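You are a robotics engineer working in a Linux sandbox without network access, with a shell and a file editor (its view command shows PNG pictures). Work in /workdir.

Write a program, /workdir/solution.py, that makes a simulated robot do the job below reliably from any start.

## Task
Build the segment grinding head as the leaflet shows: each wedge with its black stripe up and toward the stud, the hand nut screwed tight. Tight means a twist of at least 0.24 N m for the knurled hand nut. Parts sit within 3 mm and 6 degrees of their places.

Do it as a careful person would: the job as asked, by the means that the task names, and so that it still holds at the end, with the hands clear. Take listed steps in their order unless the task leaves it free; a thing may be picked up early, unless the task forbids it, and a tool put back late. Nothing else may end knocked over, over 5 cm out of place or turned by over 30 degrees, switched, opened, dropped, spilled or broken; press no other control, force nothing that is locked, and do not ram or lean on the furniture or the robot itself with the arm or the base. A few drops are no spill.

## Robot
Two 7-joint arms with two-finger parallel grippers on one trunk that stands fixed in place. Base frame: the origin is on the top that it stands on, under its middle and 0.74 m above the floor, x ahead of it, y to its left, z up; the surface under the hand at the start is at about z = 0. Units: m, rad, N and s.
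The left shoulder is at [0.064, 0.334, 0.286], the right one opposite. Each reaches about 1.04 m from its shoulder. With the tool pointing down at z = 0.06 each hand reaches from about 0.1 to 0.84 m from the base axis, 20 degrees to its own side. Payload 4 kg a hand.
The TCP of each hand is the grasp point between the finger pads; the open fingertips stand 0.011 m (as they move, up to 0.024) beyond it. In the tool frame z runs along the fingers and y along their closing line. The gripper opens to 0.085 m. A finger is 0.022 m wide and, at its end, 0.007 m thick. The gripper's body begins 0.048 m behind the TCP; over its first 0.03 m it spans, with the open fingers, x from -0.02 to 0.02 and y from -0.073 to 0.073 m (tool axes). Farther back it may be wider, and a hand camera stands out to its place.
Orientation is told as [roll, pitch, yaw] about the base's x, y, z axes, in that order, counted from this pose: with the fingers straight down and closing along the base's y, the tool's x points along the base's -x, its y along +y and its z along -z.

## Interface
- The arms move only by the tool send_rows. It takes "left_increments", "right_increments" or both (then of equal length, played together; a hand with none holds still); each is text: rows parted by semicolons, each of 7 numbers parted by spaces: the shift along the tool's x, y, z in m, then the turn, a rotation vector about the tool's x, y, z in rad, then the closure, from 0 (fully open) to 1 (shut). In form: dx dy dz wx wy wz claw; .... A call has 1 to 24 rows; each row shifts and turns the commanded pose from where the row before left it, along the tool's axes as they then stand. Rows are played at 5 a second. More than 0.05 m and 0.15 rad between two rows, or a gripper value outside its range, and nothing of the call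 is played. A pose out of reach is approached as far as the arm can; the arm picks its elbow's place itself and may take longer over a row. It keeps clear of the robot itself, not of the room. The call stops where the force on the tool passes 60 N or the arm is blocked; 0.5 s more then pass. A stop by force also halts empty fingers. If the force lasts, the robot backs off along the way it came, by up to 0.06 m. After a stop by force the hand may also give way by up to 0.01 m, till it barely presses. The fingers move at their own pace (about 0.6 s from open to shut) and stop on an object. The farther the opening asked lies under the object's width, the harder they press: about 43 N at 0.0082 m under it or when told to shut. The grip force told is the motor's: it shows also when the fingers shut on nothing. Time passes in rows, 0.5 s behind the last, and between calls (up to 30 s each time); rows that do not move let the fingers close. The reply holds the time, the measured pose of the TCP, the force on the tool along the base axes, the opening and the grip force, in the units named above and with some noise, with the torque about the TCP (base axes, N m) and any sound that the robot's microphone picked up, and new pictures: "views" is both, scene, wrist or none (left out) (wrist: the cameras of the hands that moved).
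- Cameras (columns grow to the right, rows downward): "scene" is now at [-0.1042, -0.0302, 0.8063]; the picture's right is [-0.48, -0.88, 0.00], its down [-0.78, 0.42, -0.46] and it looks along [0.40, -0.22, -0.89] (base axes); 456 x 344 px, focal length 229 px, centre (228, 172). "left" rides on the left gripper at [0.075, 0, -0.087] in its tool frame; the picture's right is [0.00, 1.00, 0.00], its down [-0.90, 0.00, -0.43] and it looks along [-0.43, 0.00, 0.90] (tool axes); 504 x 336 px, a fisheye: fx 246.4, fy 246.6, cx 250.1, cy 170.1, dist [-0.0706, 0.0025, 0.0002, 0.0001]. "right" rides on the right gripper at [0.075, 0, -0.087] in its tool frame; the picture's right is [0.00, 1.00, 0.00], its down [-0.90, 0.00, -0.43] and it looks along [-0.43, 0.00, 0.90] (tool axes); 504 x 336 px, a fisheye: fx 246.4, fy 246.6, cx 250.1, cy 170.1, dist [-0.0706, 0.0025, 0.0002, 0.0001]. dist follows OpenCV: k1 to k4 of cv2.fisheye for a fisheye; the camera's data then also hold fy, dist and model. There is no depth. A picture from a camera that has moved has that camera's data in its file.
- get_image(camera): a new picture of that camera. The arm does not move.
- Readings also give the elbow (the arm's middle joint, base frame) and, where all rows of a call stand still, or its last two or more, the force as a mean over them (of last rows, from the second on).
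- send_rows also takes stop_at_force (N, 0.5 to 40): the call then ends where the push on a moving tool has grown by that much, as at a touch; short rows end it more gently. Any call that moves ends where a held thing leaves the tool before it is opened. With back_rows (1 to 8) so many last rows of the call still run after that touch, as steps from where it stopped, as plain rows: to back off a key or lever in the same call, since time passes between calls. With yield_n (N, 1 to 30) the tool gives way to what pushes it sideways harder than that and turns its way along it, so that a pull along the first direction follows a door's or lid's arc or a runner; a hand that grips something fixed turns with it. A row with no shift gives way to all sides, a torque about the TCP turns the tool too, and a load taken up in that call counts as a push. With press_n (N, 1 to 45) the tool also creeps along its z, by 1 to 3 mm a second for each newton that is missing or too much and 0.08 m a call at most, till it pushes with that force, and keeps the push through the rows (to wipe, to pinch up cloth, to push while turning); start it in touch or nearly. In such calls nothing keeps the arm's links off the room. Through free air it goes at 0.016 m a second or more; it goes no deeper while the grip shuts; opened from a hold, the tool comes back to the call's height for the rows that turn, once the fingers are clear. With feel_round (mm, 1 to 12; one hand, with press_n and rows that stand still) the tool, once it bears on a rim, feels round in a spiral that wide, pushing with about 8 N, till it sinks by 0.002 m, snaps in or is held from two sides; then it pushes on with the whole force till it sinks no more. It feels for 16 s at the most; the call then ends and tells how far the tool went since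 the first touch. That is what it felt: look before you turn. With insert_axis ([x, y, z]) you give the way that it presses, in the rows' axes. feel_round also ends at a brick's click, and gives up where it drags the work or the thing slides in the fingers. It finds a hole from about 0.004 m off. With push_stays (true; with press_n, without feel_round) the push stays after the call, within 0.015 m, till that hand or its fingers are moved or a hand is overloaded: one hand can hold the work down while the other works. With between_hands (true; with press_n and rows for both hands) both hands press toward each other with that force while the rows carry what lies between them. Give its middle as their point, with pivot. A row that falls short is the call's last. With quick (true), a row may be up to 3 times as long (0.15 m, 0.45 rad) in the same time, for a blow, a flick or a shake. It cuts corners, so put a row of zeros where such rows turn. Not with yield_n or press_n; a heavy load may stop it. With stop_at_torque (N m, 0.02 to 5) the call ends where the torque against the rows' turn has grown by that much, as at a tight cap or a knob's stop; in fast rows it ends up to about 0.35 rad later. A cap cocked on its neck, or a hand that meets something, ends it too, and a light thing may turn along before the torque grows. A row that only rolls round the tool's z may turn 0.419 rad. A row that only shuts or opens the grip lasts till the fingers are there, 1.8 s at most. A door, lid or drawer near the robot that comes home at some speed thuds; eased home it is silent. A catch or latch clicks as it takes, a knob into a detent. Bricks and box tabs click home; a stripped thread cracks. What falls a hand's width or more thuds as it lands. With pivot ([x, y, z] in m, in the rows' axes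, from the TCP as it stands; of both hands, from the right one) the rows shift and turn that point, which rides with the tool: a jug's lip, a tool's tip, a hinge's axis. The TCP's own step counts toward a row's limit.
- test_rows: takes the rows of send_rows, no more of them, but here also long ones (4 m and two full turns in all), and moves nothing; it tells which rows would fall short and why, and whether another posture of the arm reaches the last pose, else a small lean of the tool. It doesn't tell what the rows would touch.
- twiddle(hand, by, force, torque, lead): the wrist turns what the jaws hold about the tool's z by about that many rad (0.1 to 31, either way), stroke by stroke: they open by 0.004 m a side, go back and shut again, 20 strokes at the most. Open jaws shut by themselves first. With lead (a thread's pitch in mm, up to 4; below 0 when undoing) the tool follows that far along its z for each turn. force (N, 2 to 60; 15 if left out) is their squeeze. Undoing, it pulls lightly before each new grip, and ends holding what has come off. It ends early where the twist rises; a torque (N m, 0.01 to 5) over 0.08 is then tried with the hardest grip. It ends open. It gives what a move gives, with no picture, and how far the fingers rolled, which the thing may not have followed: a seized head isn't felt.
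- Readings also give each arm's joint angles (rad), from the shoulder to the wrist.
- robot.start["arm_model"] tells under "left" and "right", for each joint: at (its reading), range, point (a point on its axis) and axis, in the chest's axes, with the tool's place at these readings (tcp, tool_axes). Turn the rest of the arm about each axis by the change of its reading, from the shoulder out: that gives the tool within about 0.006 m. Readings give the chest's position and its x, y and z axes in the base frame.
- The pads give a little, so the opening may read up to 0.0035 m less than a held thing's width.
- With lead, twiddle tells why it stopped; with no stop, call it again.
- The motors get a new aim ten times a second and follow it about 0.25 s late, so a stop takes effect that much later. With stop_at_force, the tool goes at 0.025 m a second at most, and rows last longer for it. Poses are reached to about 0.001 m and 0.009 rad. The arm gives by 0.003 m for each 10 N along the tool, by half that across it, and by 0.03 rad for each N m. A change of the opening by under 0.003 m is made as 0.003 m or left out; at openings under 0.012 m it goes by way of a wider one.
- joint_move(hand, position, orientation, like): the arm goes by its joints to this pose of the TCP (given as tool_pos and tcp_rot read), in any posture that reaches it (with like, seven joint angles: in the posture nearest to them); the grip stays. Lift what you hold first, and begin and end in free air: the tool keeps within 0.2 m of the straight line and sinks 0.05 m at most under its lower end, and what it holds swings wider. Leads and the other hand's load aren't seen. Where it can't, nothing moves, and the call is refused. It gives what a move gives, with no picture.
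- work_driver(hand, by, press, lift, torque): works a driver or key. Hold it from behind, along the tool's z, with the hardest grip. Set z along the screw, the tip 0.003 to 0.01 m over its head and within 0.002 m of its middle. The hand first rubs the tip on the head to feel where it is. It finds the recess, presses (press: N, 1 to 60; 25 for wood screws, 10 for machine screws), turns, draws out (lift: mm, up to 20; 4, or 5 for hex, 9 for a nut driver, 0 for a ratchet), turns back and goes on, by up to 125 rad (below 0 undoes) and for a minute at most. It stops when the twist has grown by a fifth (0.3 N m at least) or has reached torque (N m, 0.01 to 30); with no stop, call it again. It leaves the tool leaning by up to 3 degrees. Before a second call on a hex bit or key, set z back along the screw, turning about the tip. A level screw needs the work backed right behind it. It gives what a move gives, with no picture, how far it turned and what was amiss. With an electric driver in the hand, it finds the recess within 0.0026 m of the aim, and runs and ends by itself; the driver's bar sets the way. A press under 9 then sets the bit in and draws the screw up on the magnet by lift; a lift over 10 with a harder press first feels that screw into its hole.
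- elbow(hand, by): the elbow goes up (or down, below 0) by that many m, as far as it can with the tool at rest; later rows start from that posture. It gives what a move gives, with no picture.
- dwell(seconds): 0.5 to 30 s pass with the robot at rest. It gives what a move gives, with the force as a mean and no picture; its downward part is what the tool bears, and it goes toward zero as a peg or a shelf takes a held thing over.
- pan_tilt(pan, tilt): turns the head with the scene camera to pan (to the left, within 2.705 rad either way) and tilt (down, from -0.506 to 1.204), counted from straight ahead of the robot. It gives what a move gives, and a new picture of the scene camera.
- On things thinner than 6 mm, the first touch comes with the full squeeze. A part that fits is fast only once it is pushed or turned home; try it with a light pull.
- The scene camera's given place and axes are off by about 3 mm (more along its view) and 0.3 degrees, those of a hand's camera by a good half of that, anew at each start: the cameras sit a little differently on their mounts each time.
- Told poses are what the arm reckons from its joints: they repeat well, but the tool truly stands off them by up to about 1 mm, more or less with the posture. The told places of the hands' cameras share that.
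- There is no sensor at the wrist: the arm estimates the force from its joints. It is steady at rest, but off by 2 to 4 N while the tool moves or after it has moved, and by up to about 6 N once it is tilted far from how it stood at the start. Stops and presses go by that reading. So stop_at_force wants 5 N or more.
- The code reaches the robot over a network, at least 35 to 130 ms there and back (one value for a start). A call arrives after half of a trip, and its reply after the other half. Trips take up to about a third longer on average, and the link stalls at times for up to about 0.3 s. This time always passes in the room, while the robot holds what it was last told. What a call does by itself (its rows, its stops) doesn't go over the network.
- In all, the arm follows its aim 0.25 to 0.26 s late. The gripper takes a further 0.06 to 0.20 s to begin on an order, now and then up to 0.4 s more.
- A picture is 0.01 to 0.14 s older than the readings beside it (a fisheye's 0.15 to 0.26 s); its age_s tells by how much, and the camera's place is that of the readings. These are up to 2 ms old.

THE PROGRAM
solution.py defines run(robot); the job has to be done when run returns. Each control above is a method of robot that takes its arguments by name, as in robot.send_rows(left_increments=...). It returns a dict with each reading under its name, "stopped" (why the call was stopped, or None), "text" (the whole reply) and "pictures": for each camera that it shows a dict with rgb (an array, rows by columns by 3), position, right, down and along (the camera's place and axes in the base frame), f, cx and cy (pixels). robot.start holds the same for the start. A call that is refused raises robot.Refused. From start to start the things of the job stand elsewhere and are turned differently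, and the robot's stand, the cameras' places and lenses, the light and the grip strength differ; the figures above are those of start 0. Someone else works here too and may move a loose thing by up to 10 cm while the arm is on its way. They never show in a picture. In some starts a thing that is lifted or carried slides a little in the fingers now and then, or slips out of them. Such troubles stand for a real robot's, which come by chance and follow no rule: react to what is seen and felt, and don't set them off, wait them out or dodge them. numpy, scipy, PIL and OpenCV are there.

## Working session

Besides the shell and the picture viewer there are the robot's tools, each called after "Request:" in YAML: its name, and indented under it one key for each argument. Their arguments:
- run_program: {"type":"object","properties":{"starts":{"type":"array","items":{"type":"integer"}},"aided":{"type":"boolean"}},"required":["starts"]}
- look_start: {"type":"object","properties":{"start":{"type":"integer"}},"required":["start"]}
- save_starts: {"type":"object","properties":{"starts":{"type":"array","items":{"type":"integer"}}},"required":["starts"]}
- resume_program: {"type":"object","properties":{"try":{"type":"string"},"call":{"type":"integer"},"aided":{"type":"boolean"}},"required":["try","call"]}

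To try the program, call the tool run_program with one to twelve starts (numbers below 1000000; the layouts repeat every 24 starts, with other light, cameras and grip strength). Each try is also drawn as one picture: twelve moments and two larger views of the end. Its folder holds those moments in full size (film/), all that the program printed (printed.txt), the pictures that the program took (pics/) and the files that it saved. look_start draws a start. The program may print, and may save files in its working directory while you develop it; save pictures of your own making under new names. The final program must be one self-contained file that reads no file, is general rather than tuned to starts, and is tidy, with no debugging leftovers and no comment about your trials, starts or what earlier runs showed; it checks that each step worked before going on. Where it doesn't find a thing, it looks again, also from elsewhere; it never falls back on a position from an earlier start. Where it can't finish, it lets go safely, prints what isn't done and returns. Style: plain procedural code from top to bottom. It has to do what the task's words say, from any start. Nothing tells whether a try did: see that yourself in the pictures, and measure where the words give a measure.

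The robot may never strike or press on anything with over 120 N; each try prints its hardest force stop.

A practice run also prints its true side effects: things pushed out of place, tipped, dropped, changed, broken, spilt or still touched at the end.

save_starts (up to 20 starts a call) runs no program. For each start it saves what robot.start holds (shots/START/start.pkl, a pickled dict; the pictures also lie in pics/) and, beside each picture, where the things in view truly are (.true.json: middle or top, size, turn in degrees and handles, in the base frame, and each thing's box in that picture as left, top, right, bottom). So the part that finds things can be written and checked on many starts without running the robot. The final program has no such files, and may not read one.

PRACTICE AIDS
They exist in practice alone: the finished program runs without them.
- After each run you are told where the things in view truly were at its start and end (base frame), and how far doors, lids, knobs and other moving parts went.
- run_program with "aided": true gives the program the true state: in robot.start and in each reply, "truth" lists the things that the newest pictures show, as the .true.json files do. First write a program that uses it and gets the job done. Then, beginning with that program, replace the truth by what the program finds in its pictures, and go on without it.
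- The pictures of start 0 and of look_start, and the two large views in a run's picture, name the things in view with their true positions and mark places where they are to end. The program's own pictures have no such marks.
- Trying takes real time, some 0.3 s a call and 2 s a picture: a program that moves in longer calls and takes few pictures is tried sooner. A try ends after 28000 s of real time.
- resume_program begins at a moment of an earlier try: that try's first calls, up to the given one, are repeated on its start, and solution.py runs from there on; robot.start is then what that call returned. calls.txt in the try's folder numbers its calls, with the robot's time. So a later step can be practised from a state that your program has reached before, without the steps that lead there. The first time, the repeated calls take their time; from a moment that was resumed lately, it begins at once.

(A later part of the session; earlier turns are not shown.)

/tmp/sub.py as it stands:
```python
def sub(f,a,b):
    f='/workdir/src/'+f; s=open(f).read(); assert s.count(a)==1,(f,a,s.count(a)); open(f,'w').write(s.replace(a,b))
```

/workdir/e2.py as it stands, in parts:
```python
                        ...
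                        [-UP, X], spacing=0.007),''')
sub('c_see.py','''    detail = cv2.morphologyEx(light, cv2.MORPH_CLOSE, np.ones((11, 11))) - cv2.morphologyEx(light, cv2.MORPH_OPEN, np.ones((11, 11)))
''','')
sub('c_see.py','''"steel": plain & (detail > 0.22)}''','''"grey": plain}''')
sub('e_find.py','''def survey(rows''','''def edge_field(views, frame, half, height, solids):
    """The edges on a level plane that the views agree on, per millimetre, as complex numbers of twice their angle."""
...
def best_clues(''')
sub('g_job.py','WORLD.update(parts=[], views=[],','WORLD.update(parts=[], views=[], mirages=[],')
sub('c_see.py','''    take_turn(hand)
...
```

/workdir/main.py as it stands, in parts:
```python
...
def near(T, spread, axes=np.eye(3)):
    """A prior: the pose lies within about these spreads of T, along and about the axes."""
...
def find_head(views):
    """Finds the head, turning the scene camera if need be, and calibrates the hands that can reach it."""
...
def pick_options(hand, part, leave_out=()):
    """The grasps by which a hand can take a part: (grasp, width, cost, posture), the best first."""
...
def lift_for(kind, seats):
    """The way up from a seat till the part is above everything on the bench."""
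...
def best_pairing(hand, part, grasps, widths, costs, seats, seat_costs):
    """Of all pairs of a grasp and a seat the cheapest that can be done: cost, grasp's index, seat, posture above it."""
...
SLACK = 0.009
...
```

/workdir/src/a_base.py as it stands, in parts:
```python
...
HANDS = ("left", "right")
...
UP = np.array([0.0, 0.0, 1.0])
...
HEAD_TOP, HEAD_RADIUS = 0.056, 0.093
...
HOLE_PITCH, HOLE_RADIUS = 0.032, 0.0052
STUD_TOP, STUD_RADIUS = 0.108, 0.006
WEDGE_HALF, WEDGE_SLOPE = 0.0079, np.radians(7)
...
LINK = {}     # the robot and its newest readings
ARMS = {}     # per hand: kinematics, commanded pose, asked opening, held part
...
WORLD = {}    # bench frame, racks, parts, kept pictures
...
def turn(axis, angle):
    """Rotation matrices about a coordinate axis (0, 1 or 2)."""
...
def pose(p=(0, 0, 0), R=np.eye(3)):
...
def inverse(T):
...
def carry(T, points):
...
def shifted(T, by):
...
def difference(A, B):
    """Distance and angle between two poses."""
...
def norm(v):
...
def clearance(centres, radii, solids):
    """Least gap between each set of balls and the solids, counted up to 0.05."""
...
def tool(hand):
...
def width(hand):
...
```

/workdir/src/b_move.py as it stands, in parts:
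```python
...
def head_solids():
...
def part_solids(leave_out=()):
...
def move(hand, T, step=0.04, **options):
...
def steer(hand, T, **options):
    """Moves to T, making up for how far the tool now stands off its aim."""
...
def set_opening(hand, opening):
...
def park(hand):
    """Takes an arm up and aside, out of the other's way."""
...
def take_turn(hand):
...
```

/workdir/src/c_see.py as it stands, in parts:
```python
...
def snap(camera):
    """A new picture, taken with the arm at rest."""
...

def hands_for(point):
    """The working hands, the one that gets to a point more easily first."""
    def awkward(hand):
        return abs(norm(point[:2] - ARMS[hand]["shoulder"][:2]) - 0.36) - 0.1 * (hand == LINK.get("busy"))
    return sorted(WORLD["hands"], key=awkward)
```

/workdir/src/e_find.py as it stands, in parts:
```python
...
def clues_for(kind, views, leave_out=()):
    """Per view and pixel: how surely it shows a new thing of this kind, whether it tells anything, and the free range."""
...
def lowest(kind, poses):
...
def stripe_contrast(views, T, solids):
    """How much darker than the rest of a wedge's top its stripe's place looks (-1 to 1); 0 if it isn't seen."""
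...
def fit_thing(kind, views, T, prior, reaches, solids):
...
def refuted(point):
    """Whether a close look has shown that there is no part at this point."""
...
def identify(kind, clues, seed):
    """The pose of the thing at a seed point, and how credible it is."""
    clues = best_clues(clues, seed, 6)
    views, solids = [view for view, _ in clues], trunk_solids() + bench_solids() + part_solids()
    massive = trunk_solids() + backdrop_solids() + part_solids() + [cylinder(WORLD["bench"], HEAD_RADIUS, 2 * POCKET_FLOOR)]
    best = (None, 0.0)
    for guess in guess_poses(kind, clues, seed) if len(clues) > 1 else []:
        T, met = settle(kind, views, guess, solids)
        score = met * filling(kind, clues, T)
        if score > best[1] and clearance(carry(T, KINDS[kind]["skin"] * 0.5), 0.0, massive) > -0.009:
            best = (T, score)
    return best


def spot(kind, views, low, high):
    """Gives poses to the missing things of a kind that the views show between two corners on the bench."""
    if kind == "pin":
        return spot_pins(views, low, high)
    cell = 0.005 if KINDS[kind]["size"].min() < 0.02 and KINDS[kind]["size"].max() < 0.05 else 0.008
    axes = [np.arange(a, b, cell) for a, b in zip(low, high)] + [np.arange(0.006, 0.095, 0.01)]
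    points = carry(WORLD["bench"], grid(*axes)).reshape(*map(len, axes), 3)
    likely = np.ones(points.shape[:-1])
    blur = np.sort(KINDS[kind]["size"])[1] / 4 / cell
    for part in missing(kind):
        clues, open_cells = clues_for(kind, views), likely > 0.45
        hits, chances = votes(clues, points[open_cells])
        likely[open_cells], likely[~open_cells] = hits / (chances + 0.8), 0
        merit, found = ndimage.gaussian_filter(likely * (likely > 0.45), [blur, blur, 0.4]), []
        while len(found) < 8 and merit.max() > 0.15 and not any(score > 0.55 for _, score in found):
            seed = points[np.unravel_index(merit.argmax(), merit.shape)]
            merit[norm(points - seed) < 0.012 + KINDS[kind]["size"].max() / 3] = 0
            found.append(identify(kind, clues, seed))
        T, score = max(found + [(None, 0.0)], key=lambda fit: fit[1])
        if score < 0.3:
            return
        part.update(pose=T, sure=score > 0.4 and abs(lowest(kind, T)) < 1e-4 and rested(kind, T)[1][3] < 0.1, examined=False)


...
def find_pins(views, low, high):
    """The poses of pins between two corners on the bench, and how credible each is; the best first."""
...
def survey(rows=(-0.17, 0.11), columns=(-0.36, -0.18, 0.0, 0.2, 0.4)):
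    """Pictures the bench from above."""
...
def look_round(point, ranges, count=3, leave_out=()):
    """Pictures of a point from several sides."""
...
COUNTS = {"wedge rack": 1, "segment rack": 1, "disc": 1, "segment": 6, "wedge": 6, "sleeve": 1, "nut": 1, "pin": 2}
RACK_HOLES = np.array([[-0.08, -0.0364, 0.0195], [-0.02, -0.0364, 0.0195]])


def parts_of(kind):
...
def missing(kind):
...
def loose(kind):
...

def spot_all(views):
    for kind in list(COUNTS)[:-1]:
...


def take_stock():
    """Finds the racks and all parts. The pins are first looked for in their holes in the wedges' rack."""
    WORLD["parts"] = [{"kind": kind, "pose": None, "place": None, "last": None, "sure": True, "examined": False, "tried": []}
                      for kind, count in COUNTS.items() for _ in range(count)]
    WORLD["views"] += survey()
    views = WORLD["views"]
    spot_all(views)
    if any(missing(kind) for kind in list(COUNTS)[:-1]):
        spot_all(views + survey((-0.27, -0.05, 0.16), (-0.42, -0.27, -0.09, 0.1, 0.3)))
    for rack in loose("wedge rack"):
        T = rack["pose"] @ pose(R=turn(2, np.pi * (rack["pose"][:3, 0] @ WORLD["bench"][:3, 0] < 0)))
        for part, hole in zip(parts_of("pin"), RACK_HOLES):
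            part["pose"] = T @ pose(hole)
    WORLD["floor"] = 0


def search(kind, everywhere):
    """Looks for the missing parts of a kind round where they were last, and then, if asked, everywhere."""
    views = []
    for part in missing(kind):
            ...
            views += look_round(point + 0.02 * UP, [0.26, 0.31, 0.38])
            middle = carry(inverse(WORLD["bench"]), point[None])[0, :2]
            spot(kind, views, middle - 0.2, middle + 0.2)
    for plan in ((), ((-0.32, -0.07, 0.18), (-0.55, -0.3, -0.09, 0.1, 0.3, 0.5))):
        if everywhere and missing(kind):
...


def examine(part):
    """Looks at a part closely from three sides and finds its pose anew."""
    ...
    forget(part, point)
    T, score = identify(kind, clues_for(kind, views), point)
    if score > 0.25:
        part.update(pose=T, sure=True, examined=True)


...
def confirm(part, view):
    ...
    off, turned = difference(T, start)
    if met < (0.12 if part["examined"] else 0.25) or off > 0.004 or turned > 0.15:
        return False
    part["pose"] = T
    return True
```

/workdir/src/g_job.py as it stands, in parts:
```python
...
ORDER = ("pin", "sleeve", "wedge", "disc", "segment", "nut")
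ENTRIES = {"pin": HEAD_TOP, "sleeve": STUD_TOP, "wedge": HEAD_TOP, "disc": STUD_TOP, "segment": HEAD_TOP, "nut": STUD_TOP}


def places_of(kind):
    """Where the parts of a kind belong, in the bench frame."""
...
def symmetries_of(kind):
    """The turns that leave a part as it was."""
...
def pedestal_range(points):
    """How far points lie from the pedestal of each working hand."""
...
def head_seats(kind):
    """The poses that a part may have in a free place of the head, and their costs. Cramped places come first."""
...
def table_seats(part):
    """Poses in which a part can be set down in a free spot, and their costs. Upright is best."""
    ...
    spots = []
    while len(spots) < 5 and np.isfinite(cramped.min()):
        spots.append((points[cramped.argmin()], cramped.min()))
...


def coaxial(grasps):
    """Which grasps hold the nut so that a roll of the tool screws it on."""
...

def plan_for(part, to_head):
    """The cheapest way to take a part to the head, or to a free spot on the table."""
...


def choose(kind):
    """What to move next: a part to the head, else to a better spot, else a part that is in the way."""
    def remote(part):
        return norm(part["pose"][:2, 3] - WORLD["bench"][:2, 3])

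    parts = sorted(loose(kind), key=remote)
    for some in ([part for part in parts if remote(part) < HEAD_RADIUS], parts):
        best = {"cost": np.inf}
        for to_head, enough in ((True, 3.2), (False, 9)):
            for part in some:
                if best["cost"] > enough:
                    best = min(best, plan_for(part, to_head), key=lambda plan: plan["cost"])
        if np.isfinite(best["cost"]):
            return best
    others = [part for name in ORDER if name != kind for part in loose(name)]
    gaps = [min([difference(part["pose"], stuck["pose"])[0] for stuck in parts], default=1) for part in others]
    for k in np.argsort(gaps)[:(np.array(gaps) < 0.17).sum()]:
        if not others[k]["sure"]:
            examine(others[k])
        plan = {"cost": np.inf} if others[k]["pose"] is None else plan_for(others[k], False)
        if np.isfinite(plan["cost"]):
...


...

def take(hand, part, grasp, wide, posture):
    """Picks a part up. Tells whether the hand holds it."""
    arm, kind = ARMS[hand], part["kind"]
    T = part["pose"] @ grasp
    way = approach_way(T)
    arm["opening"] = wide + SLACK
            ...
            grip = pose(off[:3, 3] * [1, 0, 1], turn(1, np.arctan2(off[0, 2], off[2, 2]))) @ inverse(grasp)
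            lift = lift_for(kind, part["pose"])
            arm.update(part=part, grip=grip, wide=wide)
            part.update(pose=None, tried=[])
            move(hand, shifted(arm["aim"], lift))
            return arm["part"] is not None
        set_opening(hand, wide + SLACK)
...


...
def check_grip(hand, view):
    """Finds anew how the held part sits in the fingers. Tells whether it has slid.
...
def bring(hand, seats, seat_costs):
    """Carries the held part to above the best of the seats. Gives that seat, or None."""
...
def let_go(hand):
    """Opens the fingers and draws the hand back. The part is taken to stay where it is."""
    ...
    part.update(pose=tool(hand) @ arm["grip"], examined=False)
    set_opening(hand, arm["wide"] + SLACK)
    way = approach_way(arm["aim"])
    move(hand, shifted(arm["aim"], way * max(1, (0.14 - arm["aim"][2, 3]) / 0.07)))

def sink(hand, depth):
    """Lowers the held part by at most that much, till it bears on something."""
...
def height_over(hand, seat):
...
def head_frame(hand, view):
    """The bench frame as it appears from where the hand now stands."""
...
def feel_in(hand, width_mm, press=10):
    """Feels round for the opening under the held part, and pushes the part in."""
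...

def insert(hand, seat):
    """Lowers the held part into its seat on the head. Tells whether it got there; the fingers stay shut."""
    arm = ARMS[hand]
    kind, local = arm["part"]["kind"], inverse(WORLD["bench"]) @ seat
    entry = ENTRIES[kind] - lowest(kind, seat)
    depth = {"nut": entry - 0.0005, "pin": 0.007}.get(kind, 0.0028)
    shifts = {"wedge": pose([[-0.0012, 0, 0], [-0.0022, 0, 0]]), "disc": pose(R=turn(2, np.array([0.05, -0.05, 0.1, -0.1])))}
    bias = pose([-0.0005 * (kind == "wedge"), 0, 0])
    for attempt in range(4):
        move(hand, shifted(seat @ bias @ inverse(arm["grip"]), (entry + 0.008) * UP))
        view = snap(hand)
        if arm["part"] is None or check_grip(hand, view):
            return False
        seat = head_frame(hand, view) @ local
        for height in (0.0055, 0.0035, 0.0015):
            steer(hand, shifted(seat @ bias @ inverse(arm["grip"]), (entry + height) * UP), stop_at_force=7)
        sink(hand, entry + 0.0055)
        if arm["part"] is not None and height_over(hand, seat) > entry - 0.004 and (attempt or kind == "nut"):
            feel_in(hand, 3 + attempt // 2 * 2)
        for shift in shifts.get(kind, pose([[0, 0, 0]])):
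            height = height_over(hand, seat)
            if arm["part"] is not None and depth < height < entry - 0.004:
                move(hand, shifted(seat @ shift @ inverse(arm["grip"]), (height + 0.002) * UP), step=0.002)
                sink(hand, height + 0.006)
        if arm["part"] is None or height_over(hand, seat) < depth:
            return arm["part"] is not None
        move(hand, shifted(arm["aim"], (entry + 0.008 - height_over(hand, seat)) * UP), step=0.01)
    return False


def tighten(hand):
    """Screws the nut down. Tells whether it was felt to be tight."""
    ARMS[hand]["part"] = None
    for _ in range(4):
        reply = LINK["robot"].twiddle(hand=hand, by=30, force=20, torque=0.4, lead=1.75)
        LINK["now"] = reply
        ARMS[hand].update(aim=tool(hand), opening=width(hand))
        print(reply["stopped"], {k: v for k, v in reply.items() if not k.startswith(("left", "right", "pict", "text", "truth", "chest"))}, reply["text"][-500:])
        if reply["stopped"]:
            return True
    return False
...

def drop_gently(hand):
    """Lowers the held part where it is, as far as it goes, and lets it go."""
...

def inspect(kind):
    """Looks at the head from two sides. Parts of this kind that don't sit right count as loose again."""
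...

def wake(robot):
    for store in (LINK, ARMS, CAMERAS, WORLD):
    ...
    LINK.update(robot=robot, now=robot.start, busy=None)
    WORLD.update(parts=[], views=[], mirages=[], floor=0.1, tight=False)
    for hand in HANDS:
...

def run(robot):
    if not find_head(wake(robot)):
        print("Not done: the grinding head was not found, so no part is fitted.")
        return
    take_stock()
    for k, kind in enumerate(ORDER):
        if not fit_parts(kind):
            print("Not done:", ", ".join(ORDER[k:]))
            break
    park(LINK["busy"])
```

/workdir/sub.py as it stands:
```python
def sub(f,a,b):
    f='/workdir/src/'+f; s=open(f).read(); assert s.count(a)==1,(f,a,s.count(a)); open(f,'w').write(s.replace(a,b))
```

View /workdir/view/a.png

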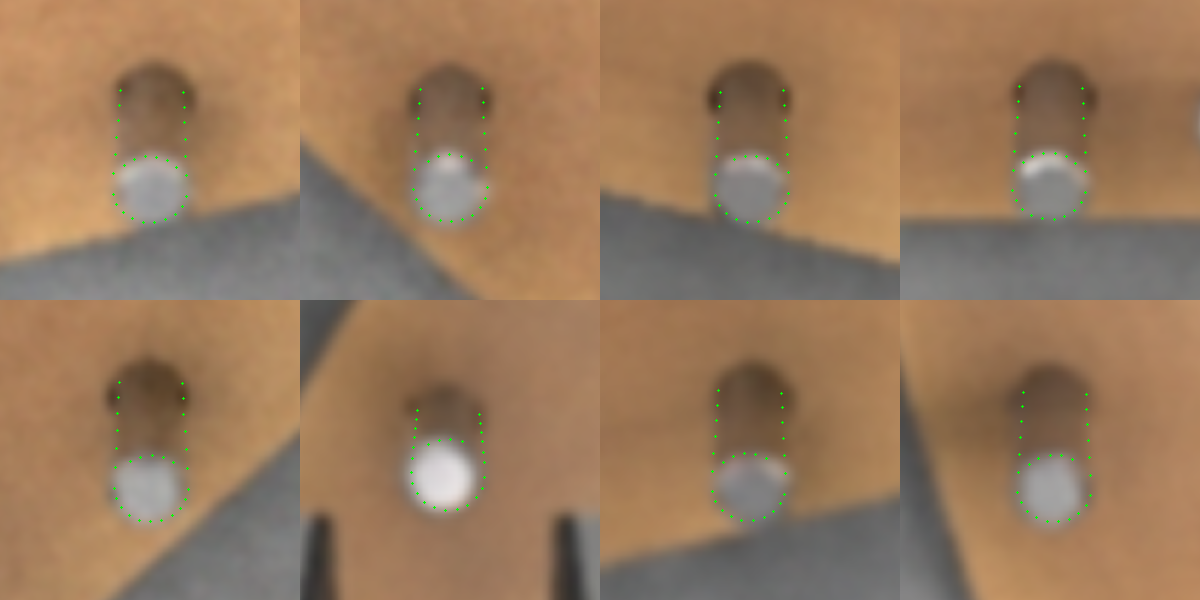

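```bash
cd /workdir; cat > e3.py <<'E'
from sub import sub
def between(f,a,b,new):
    p='/workdir/src/'+f; s=open(p).read(); i=s.index(a); j=s.index(b,i) if b else len(s); open(p,'w').write(s[:i]+new+s[j:])
sub('a_base.py','STUD_TOP, STUD_RADIUS = 0.108, 0.006','STUD_TOP, STUD_RADIUS, THREAD_PITCH, THREAD_LENGTH = 0.108, 0.006, 0.00175, 0.0106')
sub('c_see.py','''def hands_for(point):
    """The working hands, the one that gets to a point more easily first."""''','''def hands_for(point, hands=None):
    """The working hands, or the given ones; the one that gets to a point more easily first."""''')
sub('c_see.py','sorted(WORLD["hands"], key=awkward)','sorted(hands or WORLD["hands"], key=awkward)')
sub('e_find.py','''RACK_HOLES = np.array([[-0.08, -0.0364, 0.0195], [-0.02, -0.0364, 0.0195]])
''','')
between('e_find.py','def spot_all(views):','def take_stock','''def bench_point(point):
    return carry(inverse(WORLD["bench"]), point[None])[0, :2]


def spot_all(views):
    for kind in list(COUNTS)[:-1]:
        spot(kind, views, [-0.34, 0.1 if kind == "segment rack" else -0.48], [0.3, -0.1 if kind == "wedge rack" else 0.48])
    for rack in loose("wedge rack"):
        middle = bench_point(rack["pose"][:3, 3])
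        spot("pin", views, middle - [0.15, 0.09], middle + [0.15, 0.09])


''')
between('e_find.py','def take_stock','def search','''def take_stock():
    """Finds the racks and all parts. The pins are first looked for on the wedges' rack."""
    WORLD["parts"] = [{"kind": kind, "pose": None, "place": None, "last": None, "sure": True, "examined": False, "tried": []}
                      for kind, count in COUNTS.items() for _ in range(count)]
    views = WORLD.pop("views") + survey()
    spot_all(views)
    if any(missing(kind) for kind in COUNTS):
        spot_all(views + survey((-0.27, -0.05, 0.16), (-0.42, -0.27, -0.09, 0.1, 0.3)))
    WORLD["floor"] = 0


''')
sub('e_find.py','''            middle = carry(inverse(WORLD["bench"]), point[None])[0, :2]
            spot(kind, views, middle - 0.2, middle + 0.2)''','''            spot(kind, views, bench_point(point) - 0.2, bench_point(point) + 0.2)''')
sub('e_find.py','''    T, score = identify(kind, clues_for(kind, views), point)
    if score > 0.25:
        part.update(pose=T, sure=True, examined=True)
''','''    if kind == "pin":
        T, score = [*find_pins(views, bench_point(point) - 0.04, bench_point(point) + 0.04), (None, 0)][0]
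    else:
        T, score = identify(kind, clues_for(kind, views), point)
    if score > (0.19 if kind == "pin" else 0.25):
        part.update(pose=T, sure=True, examined=True)
    else:
        WORLD["mirages"].append(point)
''')
sub('e_find.py','''        if score > best[1] and clearance(''','''        if score > best[1] and not refuted(T[:3, 3]) and clearance(''')
sub('e_find.py','''    if met < (0.12 if part["examined"] else 0.25) or off > 0.004 or turned > 0.15:
        return False
''','''    if met < (0.12 if part["examined"] else 0.25) or off > 0.004 or turned > 0.15:
        return False
    if kind == "wedge" and stripe_contrast([view], T, solids) < -0.1:
        return False
''')
sub('g_job.py','while len(spots) < 5','while len(spots) < 7')
between('g_job.py','def plan_for','def choose','''def plan_for(part, to_head, hands=None):
    """The cheapest way to take a part to the head, or to a free spot on the table."""
    seats, seat_costs = head_seats(part["kind"]) if to_head else table_seats(part)
    best = {"cost": np.inf}
    for hand in hands_for(part["pose"][:3, 3], hands):
        options = pick_options(hand, part)
        if to_head and part["kind"] in ("nut", "wedge"):
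            fit = coaxial(options[0]) if part["kind"] == "nut" else options[1] > 0.02
            options = [column[fit] for column in options]
        grasps, widths, costs, postures = options
        for tried in part["tried"]:
            costs = costs + 1.5 * (difference(part["pose"] @ grasps, tried)[1] < 0.5)
        cost, i, _, _ = best_pairing(hand, part, grasps, widths, costs, seats, seat_costs)
        cost += 0.7 * (hand != LINK["busy"]) + 5 * (not to_head)
        if cost < best["cost"]:
            best = {"cost": cost, "hand": hand, "part": part, "to_head": to_head,
                    "grasp": grasps[i], "wide": widths[i], "posture": postures[i]}
        if best["cost"] < 3:
            break
    return best


''')
between('g_job.py','def choose','    others = [part','''def choose(kind):
    """What to move next: a part to the head, else to a better spot, else a part that is in the way.

    Parts that lie on the head go first, then those by a pedestal, which a fuller head would shut in.
    """
    def remote(part):
        return norm(part["pose"][:2, 3] - WORLD["bench"][:2, 3])

    parts = sorted(loose(kind), key=remote)
    astray = [part for part in parts if remote(part) < HEAD_RADIUS]
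    cramped = [part for part in parts if pedestal_range(part["pose"][:3, 3]).min() < 0.14]
    for some, hands in ((astray, None), (cramped, None), (parts, None), (parts, HANDS)):
        best = {"cost": np.inf}
        for to_head, enough in ((True, 3.2), (False, 9))[hands is not None:]:
            for part in some:
                if best["cost"] > enough:
                    best = min(best, plan_for(part, to_head, hands), key=lambda plan: plan["cost"])
        if np.isfinite(best["cost"]):
            return best
''')
sub('g_job.py','''            move(hand, shifted(arm["aim"], lift))
            return arm["part"] is not None''','''            raise_part(hand)
            return arm["part"] is not None''')
sub('g_job.py','''            lift = lift_for(kind, part["pose"])
''','')
sub('g_job.py','''    arm, kind = ARMS[hand], part["kind"]
    T = part["pose"] @ grasp
''','''    arm, T = ARMS[hand], part["pose"] @ grasp
''')
sub('g_job.py','''def take(hand, part''','''def raise_part(hand):
    """Lifts the held part above everything; on the head, where it could be caught, only with a light pull."""
    arm = ARMS[hand]
    T = tool(hand) @ arm["grip"]
    guard = {"stop_at_force": 25} if norm(bench_point(T[:3, 3])) < HEAD_RADIUS else {}
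    move(hand, shifted(arm["aim"], lift_for(arm["part"]["kind"], T)), **guard)


def take(hand, part''')
between('g_job.py','def insert(','def drop_gently','''def insert(hand, seat):
    """Lowers the held part into its seat on the head. Tells whether it got there; the fingers stay shut."""
    arm = ARMS[hand]
    kind, local = arm["part"]["kind"], inverse(WORLD["bench"]) @ seat
    entry = ENTRIES[kind] - lowest(kind, seat)
    hover = entry + (0.024 if kind == "segment" else 0.009)
    enough = {"nut": entry - 0.0005, "sleeve": 0.012, "wedge": 0.0028}.get(kind, 0.0075)
    shifts = {"wedge": pose([[-0.0012, 0, 0], [-0.0022, 0, 0]]), "disc": pose(R=turn(2, np.array([0.05, -0.05, 0.1, -0.1])))}
    bias = pose([-0.0005 * (kind == "wedge"), 0, 0])
    for attempt in range(3):
        move(hand, shifted(seat @ bias @ inverse(arm["grip"]), hover * UP))
        view = snap(hand)
        if arm["part"] is None:
            return False
        check_grip(hand, view)
        seat = head_frame(hand, view) @ local
        for height in (0.0055, 0.0035, 0.0015):
            if LINK["now"]["stopped"] is None:
                steer(hand, shifted(seat @ bias @ inverse(arm["grip"]), (entry + height) * UP), stop_at_force=7)
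        if arm["part"] is not None:
            sink(hand, height_over(hand, seat) + 0.004)
        if arm["part"] is not None and height_over(hand, seat) > entry - 0.004 and (attempt or kind == "nut"):
            feel_in(hand, 3 + attempt // 2 * 2)
        for shift in shifts.get(kind, pose([[0, 0, 0]])):
            height = height_over(hand, seat)
            if arm["part"] is not None and 0.0028 < height < entry - 0.004 and kind != "nut":
                move(hand, shifted(seat @ shift @ inverse(arm["grip"]), (height + 0.002) * UP), step=0.002)
                sink(hand, height + 0.006)
        if arm["part"] is None or height_over(hand, seat) < enough:
            return arm["part"] is not None
        move(hand, shifted(arm["aim"], (hover - height_over(hand, seat)) * UP), stop_at_force=25)
    return False


def screw(hand, by):
    """Turns the nut along its thread. Gives how far the fingers rolled, and why they stopped."""
    reply = LINK["robot"].twiddle(hand=hand, by=by, force=20, torque=TWIST, lead=1000 * THREAD_PITCH * np.sign(by))
    LINK["now"] = reply
    ARMS[hand].update(aim=tool(hand), opening=width(hand))
    return abs(reply["fingers rolled"]), reply["stopped"]


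def tighten(hand, seat):
    """Screws the nut down till it is felt to be tight. If it binds early, it is unscrewed and held again."""
    arm = ARMS[hand]
    home, turned = (seat @ inverse(arm["grip"]))[2, 3], 0
    for _ in range(7):
        rolled, stopped = screw(hand, 12.5)
        turned += rolled
        ahead = max(THREAD_LENGTH - THREAD_PITCH * turned / (2 * np.pi), 0)
        if stopped is not None:
            break
        steer(hand, shifted(arm["aim"], (home + ahead - 0.001 - arm["aim"][2, 3]) * UP), stop_at_force=8)
    if "torque" in (stopped or "") and ahead < 0.003:
        return True
    for _ in range(4):
        if stopped is not None and width(hand) > arm["wide"] + 0.003:
            screw(hand, -min(turned + 4, 31))
    set_opening(hand, 0)
    return False


def place_of(kind, T):
    """The number of the head's place in which a part at T sits, or None."""
    off, turned = difference(WORLD["bench"] @ places_of(kind)[:, None] @ symmetries_of(kind), T)
    near_enough = ((off < 0.0027) & (turned < (0.15 if kind in ("pin", "sleeve", "nut") else 0.08))).any(1)
    return int(near_enough.argmax()) if near_enough.any() else None


def deliver(hand):
    """Puts the held part into a free place of the head and lets it go."""
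    arm = ARMS[hand]
    part = arm["part"]
    kind = part["kind"]
    seat = bring(hand, *head_seats(kind))
    if seat is None or kind == "nut" and not coaxial(inverse(arm["grip"])):
        return
    if insert(hand, seat) and (kind != "nut" or tighten(hand, seat)):
        let_go(hand)
        part.update(pose=seat, place=place_of(kind, seat))
        WORLD["mirages"].clear()
    elif arm["part"] is not None:
        raise_part(hand)


''')
sub('g_job.py','''"nut": STUD_TOP}
''','''"nut": STUD_TOP}
TWIST = 0.42
''')
sub('g_job.py','''    set_opening(hand, arm["wide"] + SLACK)
    way = approach_way''','''    set_opening(hand, max(arm["wide"] + SLACK, width(hand)))
    way = approach_way''')
between('g_job.py','def inspect','def wake','''def sits_right(part, views):
    kind, seat, solids = part["kind"], part["pose"], head_solids()[:2] + part_solids([part])
    T, met = fit_thing(kind, views, seat, near(seat, [0.002, 0.002, 0.002, 0.04, 0.04, 0.04]), [4, 3, 2, 1.5], solids)
    off, turned = difference(T, seat)
    return met > 0.22 and off < 0.003 and turned < 0.09 and (kind != "wedge" or stripe_contrast(views, T, solids) >= 0)


def inspect(kind):
    """Looks at the head from two sides, and closely at parts of this kind that don't seem to sit right."""
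    views = look_round(WORLD["bench"][:3, 3] + 0.07 * UP, [0.2, 0.24, 0.3], 2)
    for part in [part for part in parts_of(kind) if not sits_right(part, views)]:
        if not sits_right(part, look_round(part["pose"][:3, 3] + 0.01 * UP, [0.17, 0.21, 0.26, 0.32], leave_out=[part])):
            part.update(place=None, sure=False)


def fit_parts(kind):
    """Puts all parts of a kind into their places. Tells whether they are seen to sit there."""
    for _ in range(4 * COUNTS[kind] + 12):
        if not loose(kind) and not missing(kind):
            inspect(kind)
        for name in ORDER:
            search(name, everywhere=name == kind and not loose(kind))
        for part in loose(kind):
            if not part["sure"]:
                examine(part)
            if part["pose"] is not None and kind != "nut":
                part["place"] = place_of(kind, part["pose"])
        if not loose(kind):
            if all(part["last"] is None for part in missing(kind)):
                return not missing(kind)
            continue
        plan = choose(kind)
        if plan is None:
            return False
        hand = plan["hand"]
        take_turn(hand)
        if take(hand, plan["part"], plan["grasp"], plan["wide"], plan["posture"]):
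            for way in (deliver, set_down, drop_gently)[not plan["to_head"]:]:
                if ARMS[hand]["part"] is not None:
                    way(hand)
    return False


''')
sub('g_job.py',', tight=False)',')')
between('g_job.py','def run(robot)',None,'''def run(robot):
    steps = list(ORDER)
    try:
        if find_head(wake(robot)):
            take_stock()
            while steps and fit_parts(steps[0]):
                steps.pop(0)
    except robot.Refused as refusal:
        print("The robot refused a move:", refusal)
    for hand in HANDS:
        ARMS[hand]["aim"] = tool(hand)
        if ARMS[hand]["part"] is not None:
            drop_gently(hand)
    if LINK["busy"] is not None:
        park(LINK["busy"])
    print("Not done: fitting of " + ", ".join(steps) + "." if steps else "The grinding head is built and the nut is tight.")
''')
E
python e3.py; ./build.sh; cat t6.py; cat t1.py | head -30
```

```text
from off import *
print({k:len(v[0]) for k,v in GRASPS.items()})
for run in sys.argv[1:]:
    R,V=world(run); print('==',run)
    for h in HANDS: parked(h)
    for kind in ('pin','sleeve','wedge','disc','segment','nut'):
        out=[]; t=time.time()
        for p in [p for p in WORLD['parts'] if p['kind']==kind]:
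            o=[]
            for h in WORLD['hands']:
                g,w,c,q=pick_options(h,p); seats=free_seats(kind)
                if len(g):
                    b=best_pairing(h,p,g,w,c,seats,np.zeros(len(seats))); o.append('%s%d:%.1f/%.1f'%(h[0],len(g),c[0],b[0]))
                else: o.append(h[0]+'0')
            out.append(','.join(o))
        print(' ',kind,*out,'%.1fs'%(time.time()-t))
from vw import *
import main as M, time
from main import *
np.set_printoptions(precision=3,suppress=True)
def init(d):
    for g in (LINK,ARMS,CAMERAS,WORLD): g.clear()
    LINK['now']=d
    for h in HANDS: read_arm(h,d)
    WORLD.update(racks=[],parts=[])
if __name__=='__main__':
  for s in range(24):
    d=load(s); init(d); t=time.time()
    views=[develop(c,p) for c,p in d['pictures'].items()]
    G=guess_benches(views); b,sc=match_head(views[0],G[0])
    f=lambda T:(T[:2,3],round(np.degrees(np.arctan2(T[1,0],T[0,0]))))
    print(s,len(G),*f(G[0]),*f(b),round(sc,2),round(time.time()-t,1))
```

```bash
cd /workdir; ls; wc -l src/*.py; cat build.sh; cat src/a_base.py
```

```text
__pycache__
build.sh
ck
col.py
dev.py
dims.py
e1.py
e2.py
e3.py
exp_drop.py
fithead.py
geo.py
jf.py
kv.py
layouts.txt
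lib.py
main.py
off.py
pics
pinfind.py
runs
shots
solution.py
src
st.py
start0
sub.py
t1.py
t10.py
t11.py
t2.py
t3.py
t4.py
t5.py
t6.py
t7.py
t8.py
t9.py
tr.py
view
vw.py
  284 src/a_base.py
  280 src/b_move.py
  168 src/c_see.py
  287 src/d_shape.py
  362 src/e_find.py
  117 src/f_plan.py
  445 src/g_job.py
 1943 total
#!/bin/bash
cd /workdir; cat src/[a-z]_*.py > main.py
"""Builds the segment grinding head: pins, sleeve, wedges, clamp disc, segments, hand nut.

Poses are 4 x 4 matrices in the base frame. The bench frame has its origin under the head's
stud, x toward the leaflet and y to the left. Lengths are in metres, angles in radians.
"""
import cv2
import numpy as np
from scipy import ndimage
from scipy.spatial import ConvexHull, cKDTree
from scipy.spatial.transform import Rotation

HANDS = ("left", "right")
OPEN = 0.085
DOWN = np.diag([-1.0, 1.0, -1.0])
UP = np.array([0.0, 0.0, 1.0])
LENS = np.array([0.075, 0.0, -0.087])

HEAD_TOP, HEAD_RADIUS = 0.056, 0.093
SLOT_OUTER, SLOT_MIDDLE, SLOT_INNER = 0.0813, 0.0627, 0.0479
SEGMENT_SLOT, WEDGE_SLOT = 0.0255, 0.0156
HOLE_PITCH, HOLE_RADIUS = 0.032, 0.0052
STUD_TOP, STUD_RADIUS, THREAD_PITCH, THREAD_LENGTH = 0.108, 0.006, 0.00175, 0.0106
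WEDGE_HALF, WEDGE_SLOPE = 0.0079, np.radians(7)
PLATE, BOSS = 0.009, 0.019
POCKET_FLOOR, WEDGE_PITCH, WEDGE_TOP, PIN_TOP = 0.0355, 0.054, 0.070, 0.085

LINK = {}     # the robot and its newest readings
ARMS = {}     # per hand: kinematics, commanded pose, asked opening, held part
CAMERAS = {}  # per camera: white balance, mount correction, rays
WORLD = {}    # bench frame, racks, parts, kept pictures


# ---------------------------------------------------------------- geometry

def turn(axis, angle):
    """Rotation matrices about a coordinate axis (0, 1 or 2)."""
    angle = np.asarray(angle, float)
    i, j = (axis + 1) % 3, (axis + 2) % 3
    R = np.zeros(angle.shape + (3, 3))
    R[..., axis, axis] = 1
    R[..., i, i] = R[..., j, j] = np.cos(angle)
    R[..., j, i] = np.sin(angle)
    R[..., i, j] = -np.sin(angle)
    return R


def spin(vector):
    """Rotation matrices of rotation vectors."""
    vector = np.asarray(vector, float)
    return Rotation.from_rotvec(vector.reshape(-1, 3)).as_matrix().reshape(vector.shape + (3,))


def pose(p=(0, 0, 0), R=np.eye(3)):
    p, R = np.asarray(p, float), np.asarray(R, float)
    T = np.zeros(np.broadcast_shapes(p.shape[:-1], R.shape[:-2]) + (4, 4))
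    T[..., :3, :3], T[..., :3, 3], T[..., 3, 3] = R, p, 1
    return T


def inverse(T):
    R = np.swapaxes(T[..., :3, :3], -1, -2)
    return pose(-(R @ T[..., :3, 3:])[..., 0], R)


def carry(T, points):
    return np.asarray(points) @ np.swapaxes(T[..., :3, :3], -1, -2) + T[..., None, :3, 3]


def shifted(T, by):
    return pose(T[..., :3, 3] + by, T[..., :3, :3])


def difference(A, B):
    """Distance and angle between two poses."""
    cosine = ((A[..., :3, :3] * B[..., :3, :3]).sum((-1, -2)) - 1) / 2
    return norm(A[..., :3, 3] - B[..., :3, 3]), np.arccos(np.clip(cosine, -1, 1))


def norm(v):
    return np.sqrt((np.asarray(v) ** 2).sum(-1))


def wrap(angle):
    return (angle + np.pi) % (2 * np.pi) - np.pi


def lean_of(axis):
    """Rotation vector of the shortest turn from straight up to an axis."""
    side = np.cross(UP, axis) + [1e-12, 0, 0]
    return side / (norm(side) + 1e-30) * np.arctan2(norm(side), axis[2])


def grid(*axes):
    return np.stack(np.meshgrid(*axes, indexing="ij"), -1).reshape(-1, len(axes)).astype(float)


def box(T, size):
    return T, np.array(size) / 2, 0.0


def cylinder(T, radius, height):
    return T, np.array([0, 0, height / 2]), radius


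def rod(a, b, radius):
    """A cylinder round the line from a to b that also covers both ends."""
    length = norm(b - a)
    return cylinder(pose((a + b) / 2, spin(lean_of((b - a) / length))), radius, length + 1.7 * radius)


def distance(solid, points):
    """Signed distance of points from a box or a cylinder."""
    T, half, radius = solid
    d = np.abs((points - T[:3, 3]) @ T[:3, :3]) - half
    flat = np.hypot(np.maximum(d[..., 0], 0), np.maximum(d[..., 1], 0)) - radius
    flat += np.minimum(np.maximum(d[..., 0], d[..., 1]), 0)
    return np.hypot(np.maximum(flat, 0), np.maximum(d[..., 2], 0)) + np.minimum(np.maximum(flat, d[..., 2]), 0)


def ray_range(solid, origin, rays):
    """How far each ray runs to a solid; inf where it misses."""
    T, half, radius = solid
    o, d = (origin - T[:3, 3]) @ T[:3, :3], rays @ T[:3, :3] + 1e-9
    a, b = (-half - o) / d, (half - o) / d
    near, far = np.minimum(a, b), np.maximum(a, b)
    if radius:
        square = d[..., 0] ** 2 + d[..., 1] ** 2
        middle = -(d[..., :2] @ o[:2]) / square
        root = middle ** 2 - (o[:2] @ o[:2] - radius ** 2) / square
        chord = np.sign(root) * np.sqrt(np.abs(root))
        near[..., :2], far[..., :2] = (middle - chord)[..., None], (middle + chord)[..., None]
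    near, far = near.max(-1), far.min(-1)
    return np.where((near < far) & (near > 0), near, np.inf)


def clearance(centres, radii, solids):
    """Least gap between each set of balls and the solids, counted up to 0.05."""
    gap = np.full(centres.shape[:-1], 0.05)
    radii = np.broadcast_to(radii, gap.shape)
    for solid in solids:
        T, half, radius = solid
        extent = np.abs(T[:3, :3]) @ (half + [radius, radius, 0]) + 0.05 + radii.max(initial=0)
        near = np.abs(centres[..., 2] - T[2, 3]) < extent[2]
        near &= np.abs(centres[..., 1] - T[1, 3]) < extent[1]
        near &= np.abs(centres[..., 0] - T[0, 3]) < extent[0]
        gap[near] = np.minimum(gap[near], distance(solid, centres[near]) - radii[near])
    return gap.min(-1)


# ---------------------------------------------------------------- the robot's body

def read_arm(hand, start):
    """Takes the arm's joints back to zero, where its axes are z, y, z, y, z, y, z."""
    model = start["arm_model"][hand]
    points, axes = np.array(model["point"] + [model["tcp"]]), np.array(model["axis"])
    for i, angle in enumerate(model["at"]):
        R = spin(-axes[i] / norm(axes[i]) * angle)
        points[i + 1:] = (points[i + 1:] - points[i]) @ R.T + points[i]
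        axes[i + 1:] = axes[i + 1:] @ R.T
    points += start["chest position"]
    ARMS[hand] = {"points": points, "signs": np.sign(axes.sum(1)), "limits": np.array(model["range"]),
                  "shoulder": np.array([*points[0, :2], points[1, 2]]),
                  "aim": tool(hand), "opening": OPEN, "part": None}


def tool(hand):
    R = Rotation.from_euler("xyz", LINK["now"][hand + "_tcp_rot"]).as_matrix() @ DOWN
    return pose(LINK["now"][hand + "_tool_pos"], R)


def joints(hand):
    return np.array(LINK["now"][hand + "_joint angles"])


def width(hand):
    return LINK["now"][hand + "_gripper_width"]


def other(hand):
    return HANDS[hand == "left"]


def forward(hand, q):
    """The joints' places and the tool's pose."""
    arm = ARMS[hand]
    q = q * arm["signs"]
    R, places = np.eye(3), [np.broadcast_to(arm["points"][0], q.shape[:-1] + (3,))]
    for i, link in enumerate(np.diff(arm["points"], axis=0)):
        R = R @ turn(1 if i % 2 else 2, q[..., i])
        places.append(places[-1] + R @ link)
    return np.stack(places, -2), pose(places[-1], R * [-1, -1, 1])


def zyz(R, flip):
    """Angles about z, y and z that make R; of the two sets, flip (1 or -1) picks one."""
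    return (np.arctan2(flip * R[..., 1, 2], flip * R[..., 0, 2]), flip * np.arccos(np.clip(R[..., 2, 2], -1, 1)),
            np.arctan2(flip * R[..., 2, 1], -flip * R[..., 2, 0]))


def toward(direction):
    return turn(2, np.arctan2(direction[..., 1], direction[..., 0])) @ turn(1, np.arccos(direction[..., 2]))


def backward(hand, T, swivel):
    """Joint angles for tool poses, with the elbow swung out by swivel."""
    arm = ARMS[hand]
    upper, lower, last = np.diff(arm["points"][1::2, 2])
    wrist = T[..., :3, 3] - last * T[..., :3, 2] - arm["shoulder"]
    for _ in range(2):
        reach = norm(wrist)
        bend = np.arccos(np.clip((reach ** 2 - upper ** 2 - lower ** 2) / (2 * upper * lower), -1, 1))
        lift = np.arctan2(lower * np.sin(bend), upper + lower * np.cos(bend))
        A = toward(wrist / reach[..., None]) @ turn(2, swivel) @ turn(1, -lift)
        B = np.swapaxes(A @ turn(1, bend), -1, -2) @ (T[..., :3, :3] * [-1, -1, 1])
        angles = *zyz(A, np.where(A[..., 2, 0] < 0, 1, -1)), bend, *zyz(B, np.where(B[..., 0, 2] > 0, 1, -1))
        q = np.stack(np.broadcast_arrays(*angles), -1) * arm["signs"]
        wrist = wrist + T[..., :3, 3] - forward(hand, q)[1][..., :3, 3]
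    return q


def swivel_of(hand, q):
    places = forward(hand, q)[0] - ARMS[hand]["shoulder"]
    elbow = places[3] @ toward(places[5] / norm(places[5]))
    return np.arctan2(-elbow[1], -elbow[0])


def within_limits(hand, q, margin=0.08):
    low, high = ARMS[hand]["limits"].T
    inside = ((q > low + margin * np.array([1, 1, 1, 4, 1, 1, 1])) & (q < high - margin * np.array([1, 1, 1, 0.5, 1, 1, 2])))
    return inside.all(-1)


def tip_length(opening):
    """How far the fingertips stand beyond the TCP; they swing on an arc."""
    return np.sqrt(0.0571 ** 2 - (opening / 2 - 0.005) ** 2) - 0.0326


def hand_balls(opening):
    """The gripper, its camera and the wrist as balls (x, y, z, radius) in the tool frame."""
    side, tip, shut = opening / 2, tip_length(opening), OPEN - opening
    knuckle = np.array([0.063 - 0.1 * shut, -0.086 + 0.33 * shut])
    heel = np.array([side + 0.024, tip - 0.055])
    finger = [grid([-0.0075, 0, 0.0075], [side + 0.0037], tip - np.arange(0.004, 0.04, 0.0077), [0.004]),
              grid([-0.011, 0.011], [side, side + 0.0075], [tip], [0]),
              grid([-0.008, 0.008], [side + 0.009], [tip - 0.045], [0.009]),
              grid([-0.009, 0.009], [side / 2 + 0.011], [tip / 2 - 0.063], [0.012])]
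    finger += [grid([-0.008, 0.008], *(heel + t * (knuckle - heel))[:, None], [0.011]) for t in (0, 0.5, 1)]
    finger += [[[0, 0.016, -0.067, 0.02], [0, 0.028, -0.09, 0.022], [-0.042, 0.008, -0.093, 0.017],
                [-0.042, 0.008, -0.11, 0.017], [0.083, 0.009, -0.098, 0.021], [0.06, 0.022, -0.152, 0.027]]]
    finger = np.vstack(finger)
    body = grid([0], [0], [-0.13, -0.165, -0.2, -0.24, -0.28], [0.047])
    return np.vstack([finger, finger * [1, -1, 1, 1], [[0.055, 0, -0.112, 0.014]], body])


def arm_solids(hand):
    """The arm as it stands, from the shoulder to the fingertips."""
    places, T = forward(hand, joints(hand))
    return [rod(places[1], places[3], 0.06), rod(places[3], places[5], 0.055), rod(places[5], places[7], 0.045),
            box(T @ pose([0.022, 0, -0.075]), [0.16, 0.15, 0.2])]


def trunk_solids():
    """The parts of the robot that never move: the arms' pedestals and the camera post."""
    solids = [cylinder(pose([0, 0, 0.03]), 0.05, 0.06), box(pose([-0.04, 0, 0.065]), [0.18, 0.066, 0.035]),
              box(pose([-0.065, 0, 0.45], turn(1, -0.15)), [0.06, 0.04, 0.78])]
    for hand in HANDS:
        shoulder = ARMS[hand]["shoulder"]
        solids += [cylinder(pose(shoulder * [1, 1, 0.5]), 0.05, shoulder[2]), cylinder(pose(shoulder), 0.066, 0.11)]
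    return solids


def arm_gap(hand, q, solids):
    """Least gap of the arm's links from the solids, and of its hand from its upper arm."""
    places, T = forward(hand, q)
    share = np.linspace(0, 1, 5)[:, None]
    shoulder, elbow, wrist = (places[..., i:i + 1, :] for i in (1, 3, 5))
    links = np.concatenate([(shoulder + share * (elbow - shoulder))[..., 2:, :],
                            (elbow + share * (wrist - elbow))[..., 1:, :]], -2)
    gap = clearance(links, np.array([0.05, 0.055, 0.07, 0.06, 0.05, 0.05, 0.06]), solids)
    balls = hand_balls(OPEN)
    balls = balls[balls[:, 3] > 0.02]
    centres, upper = carry(T, balls[:, :3]) - shoulder, elbow - shoulder
    along = np.clip((centres * upper).sum(-1) / (upper ** 2).sum(-1), 0, 1)
    return np.minimum(gap, (norm(centres - along[..., None] * upper) - balls[:, 3] - 0.055).min(-1))
```

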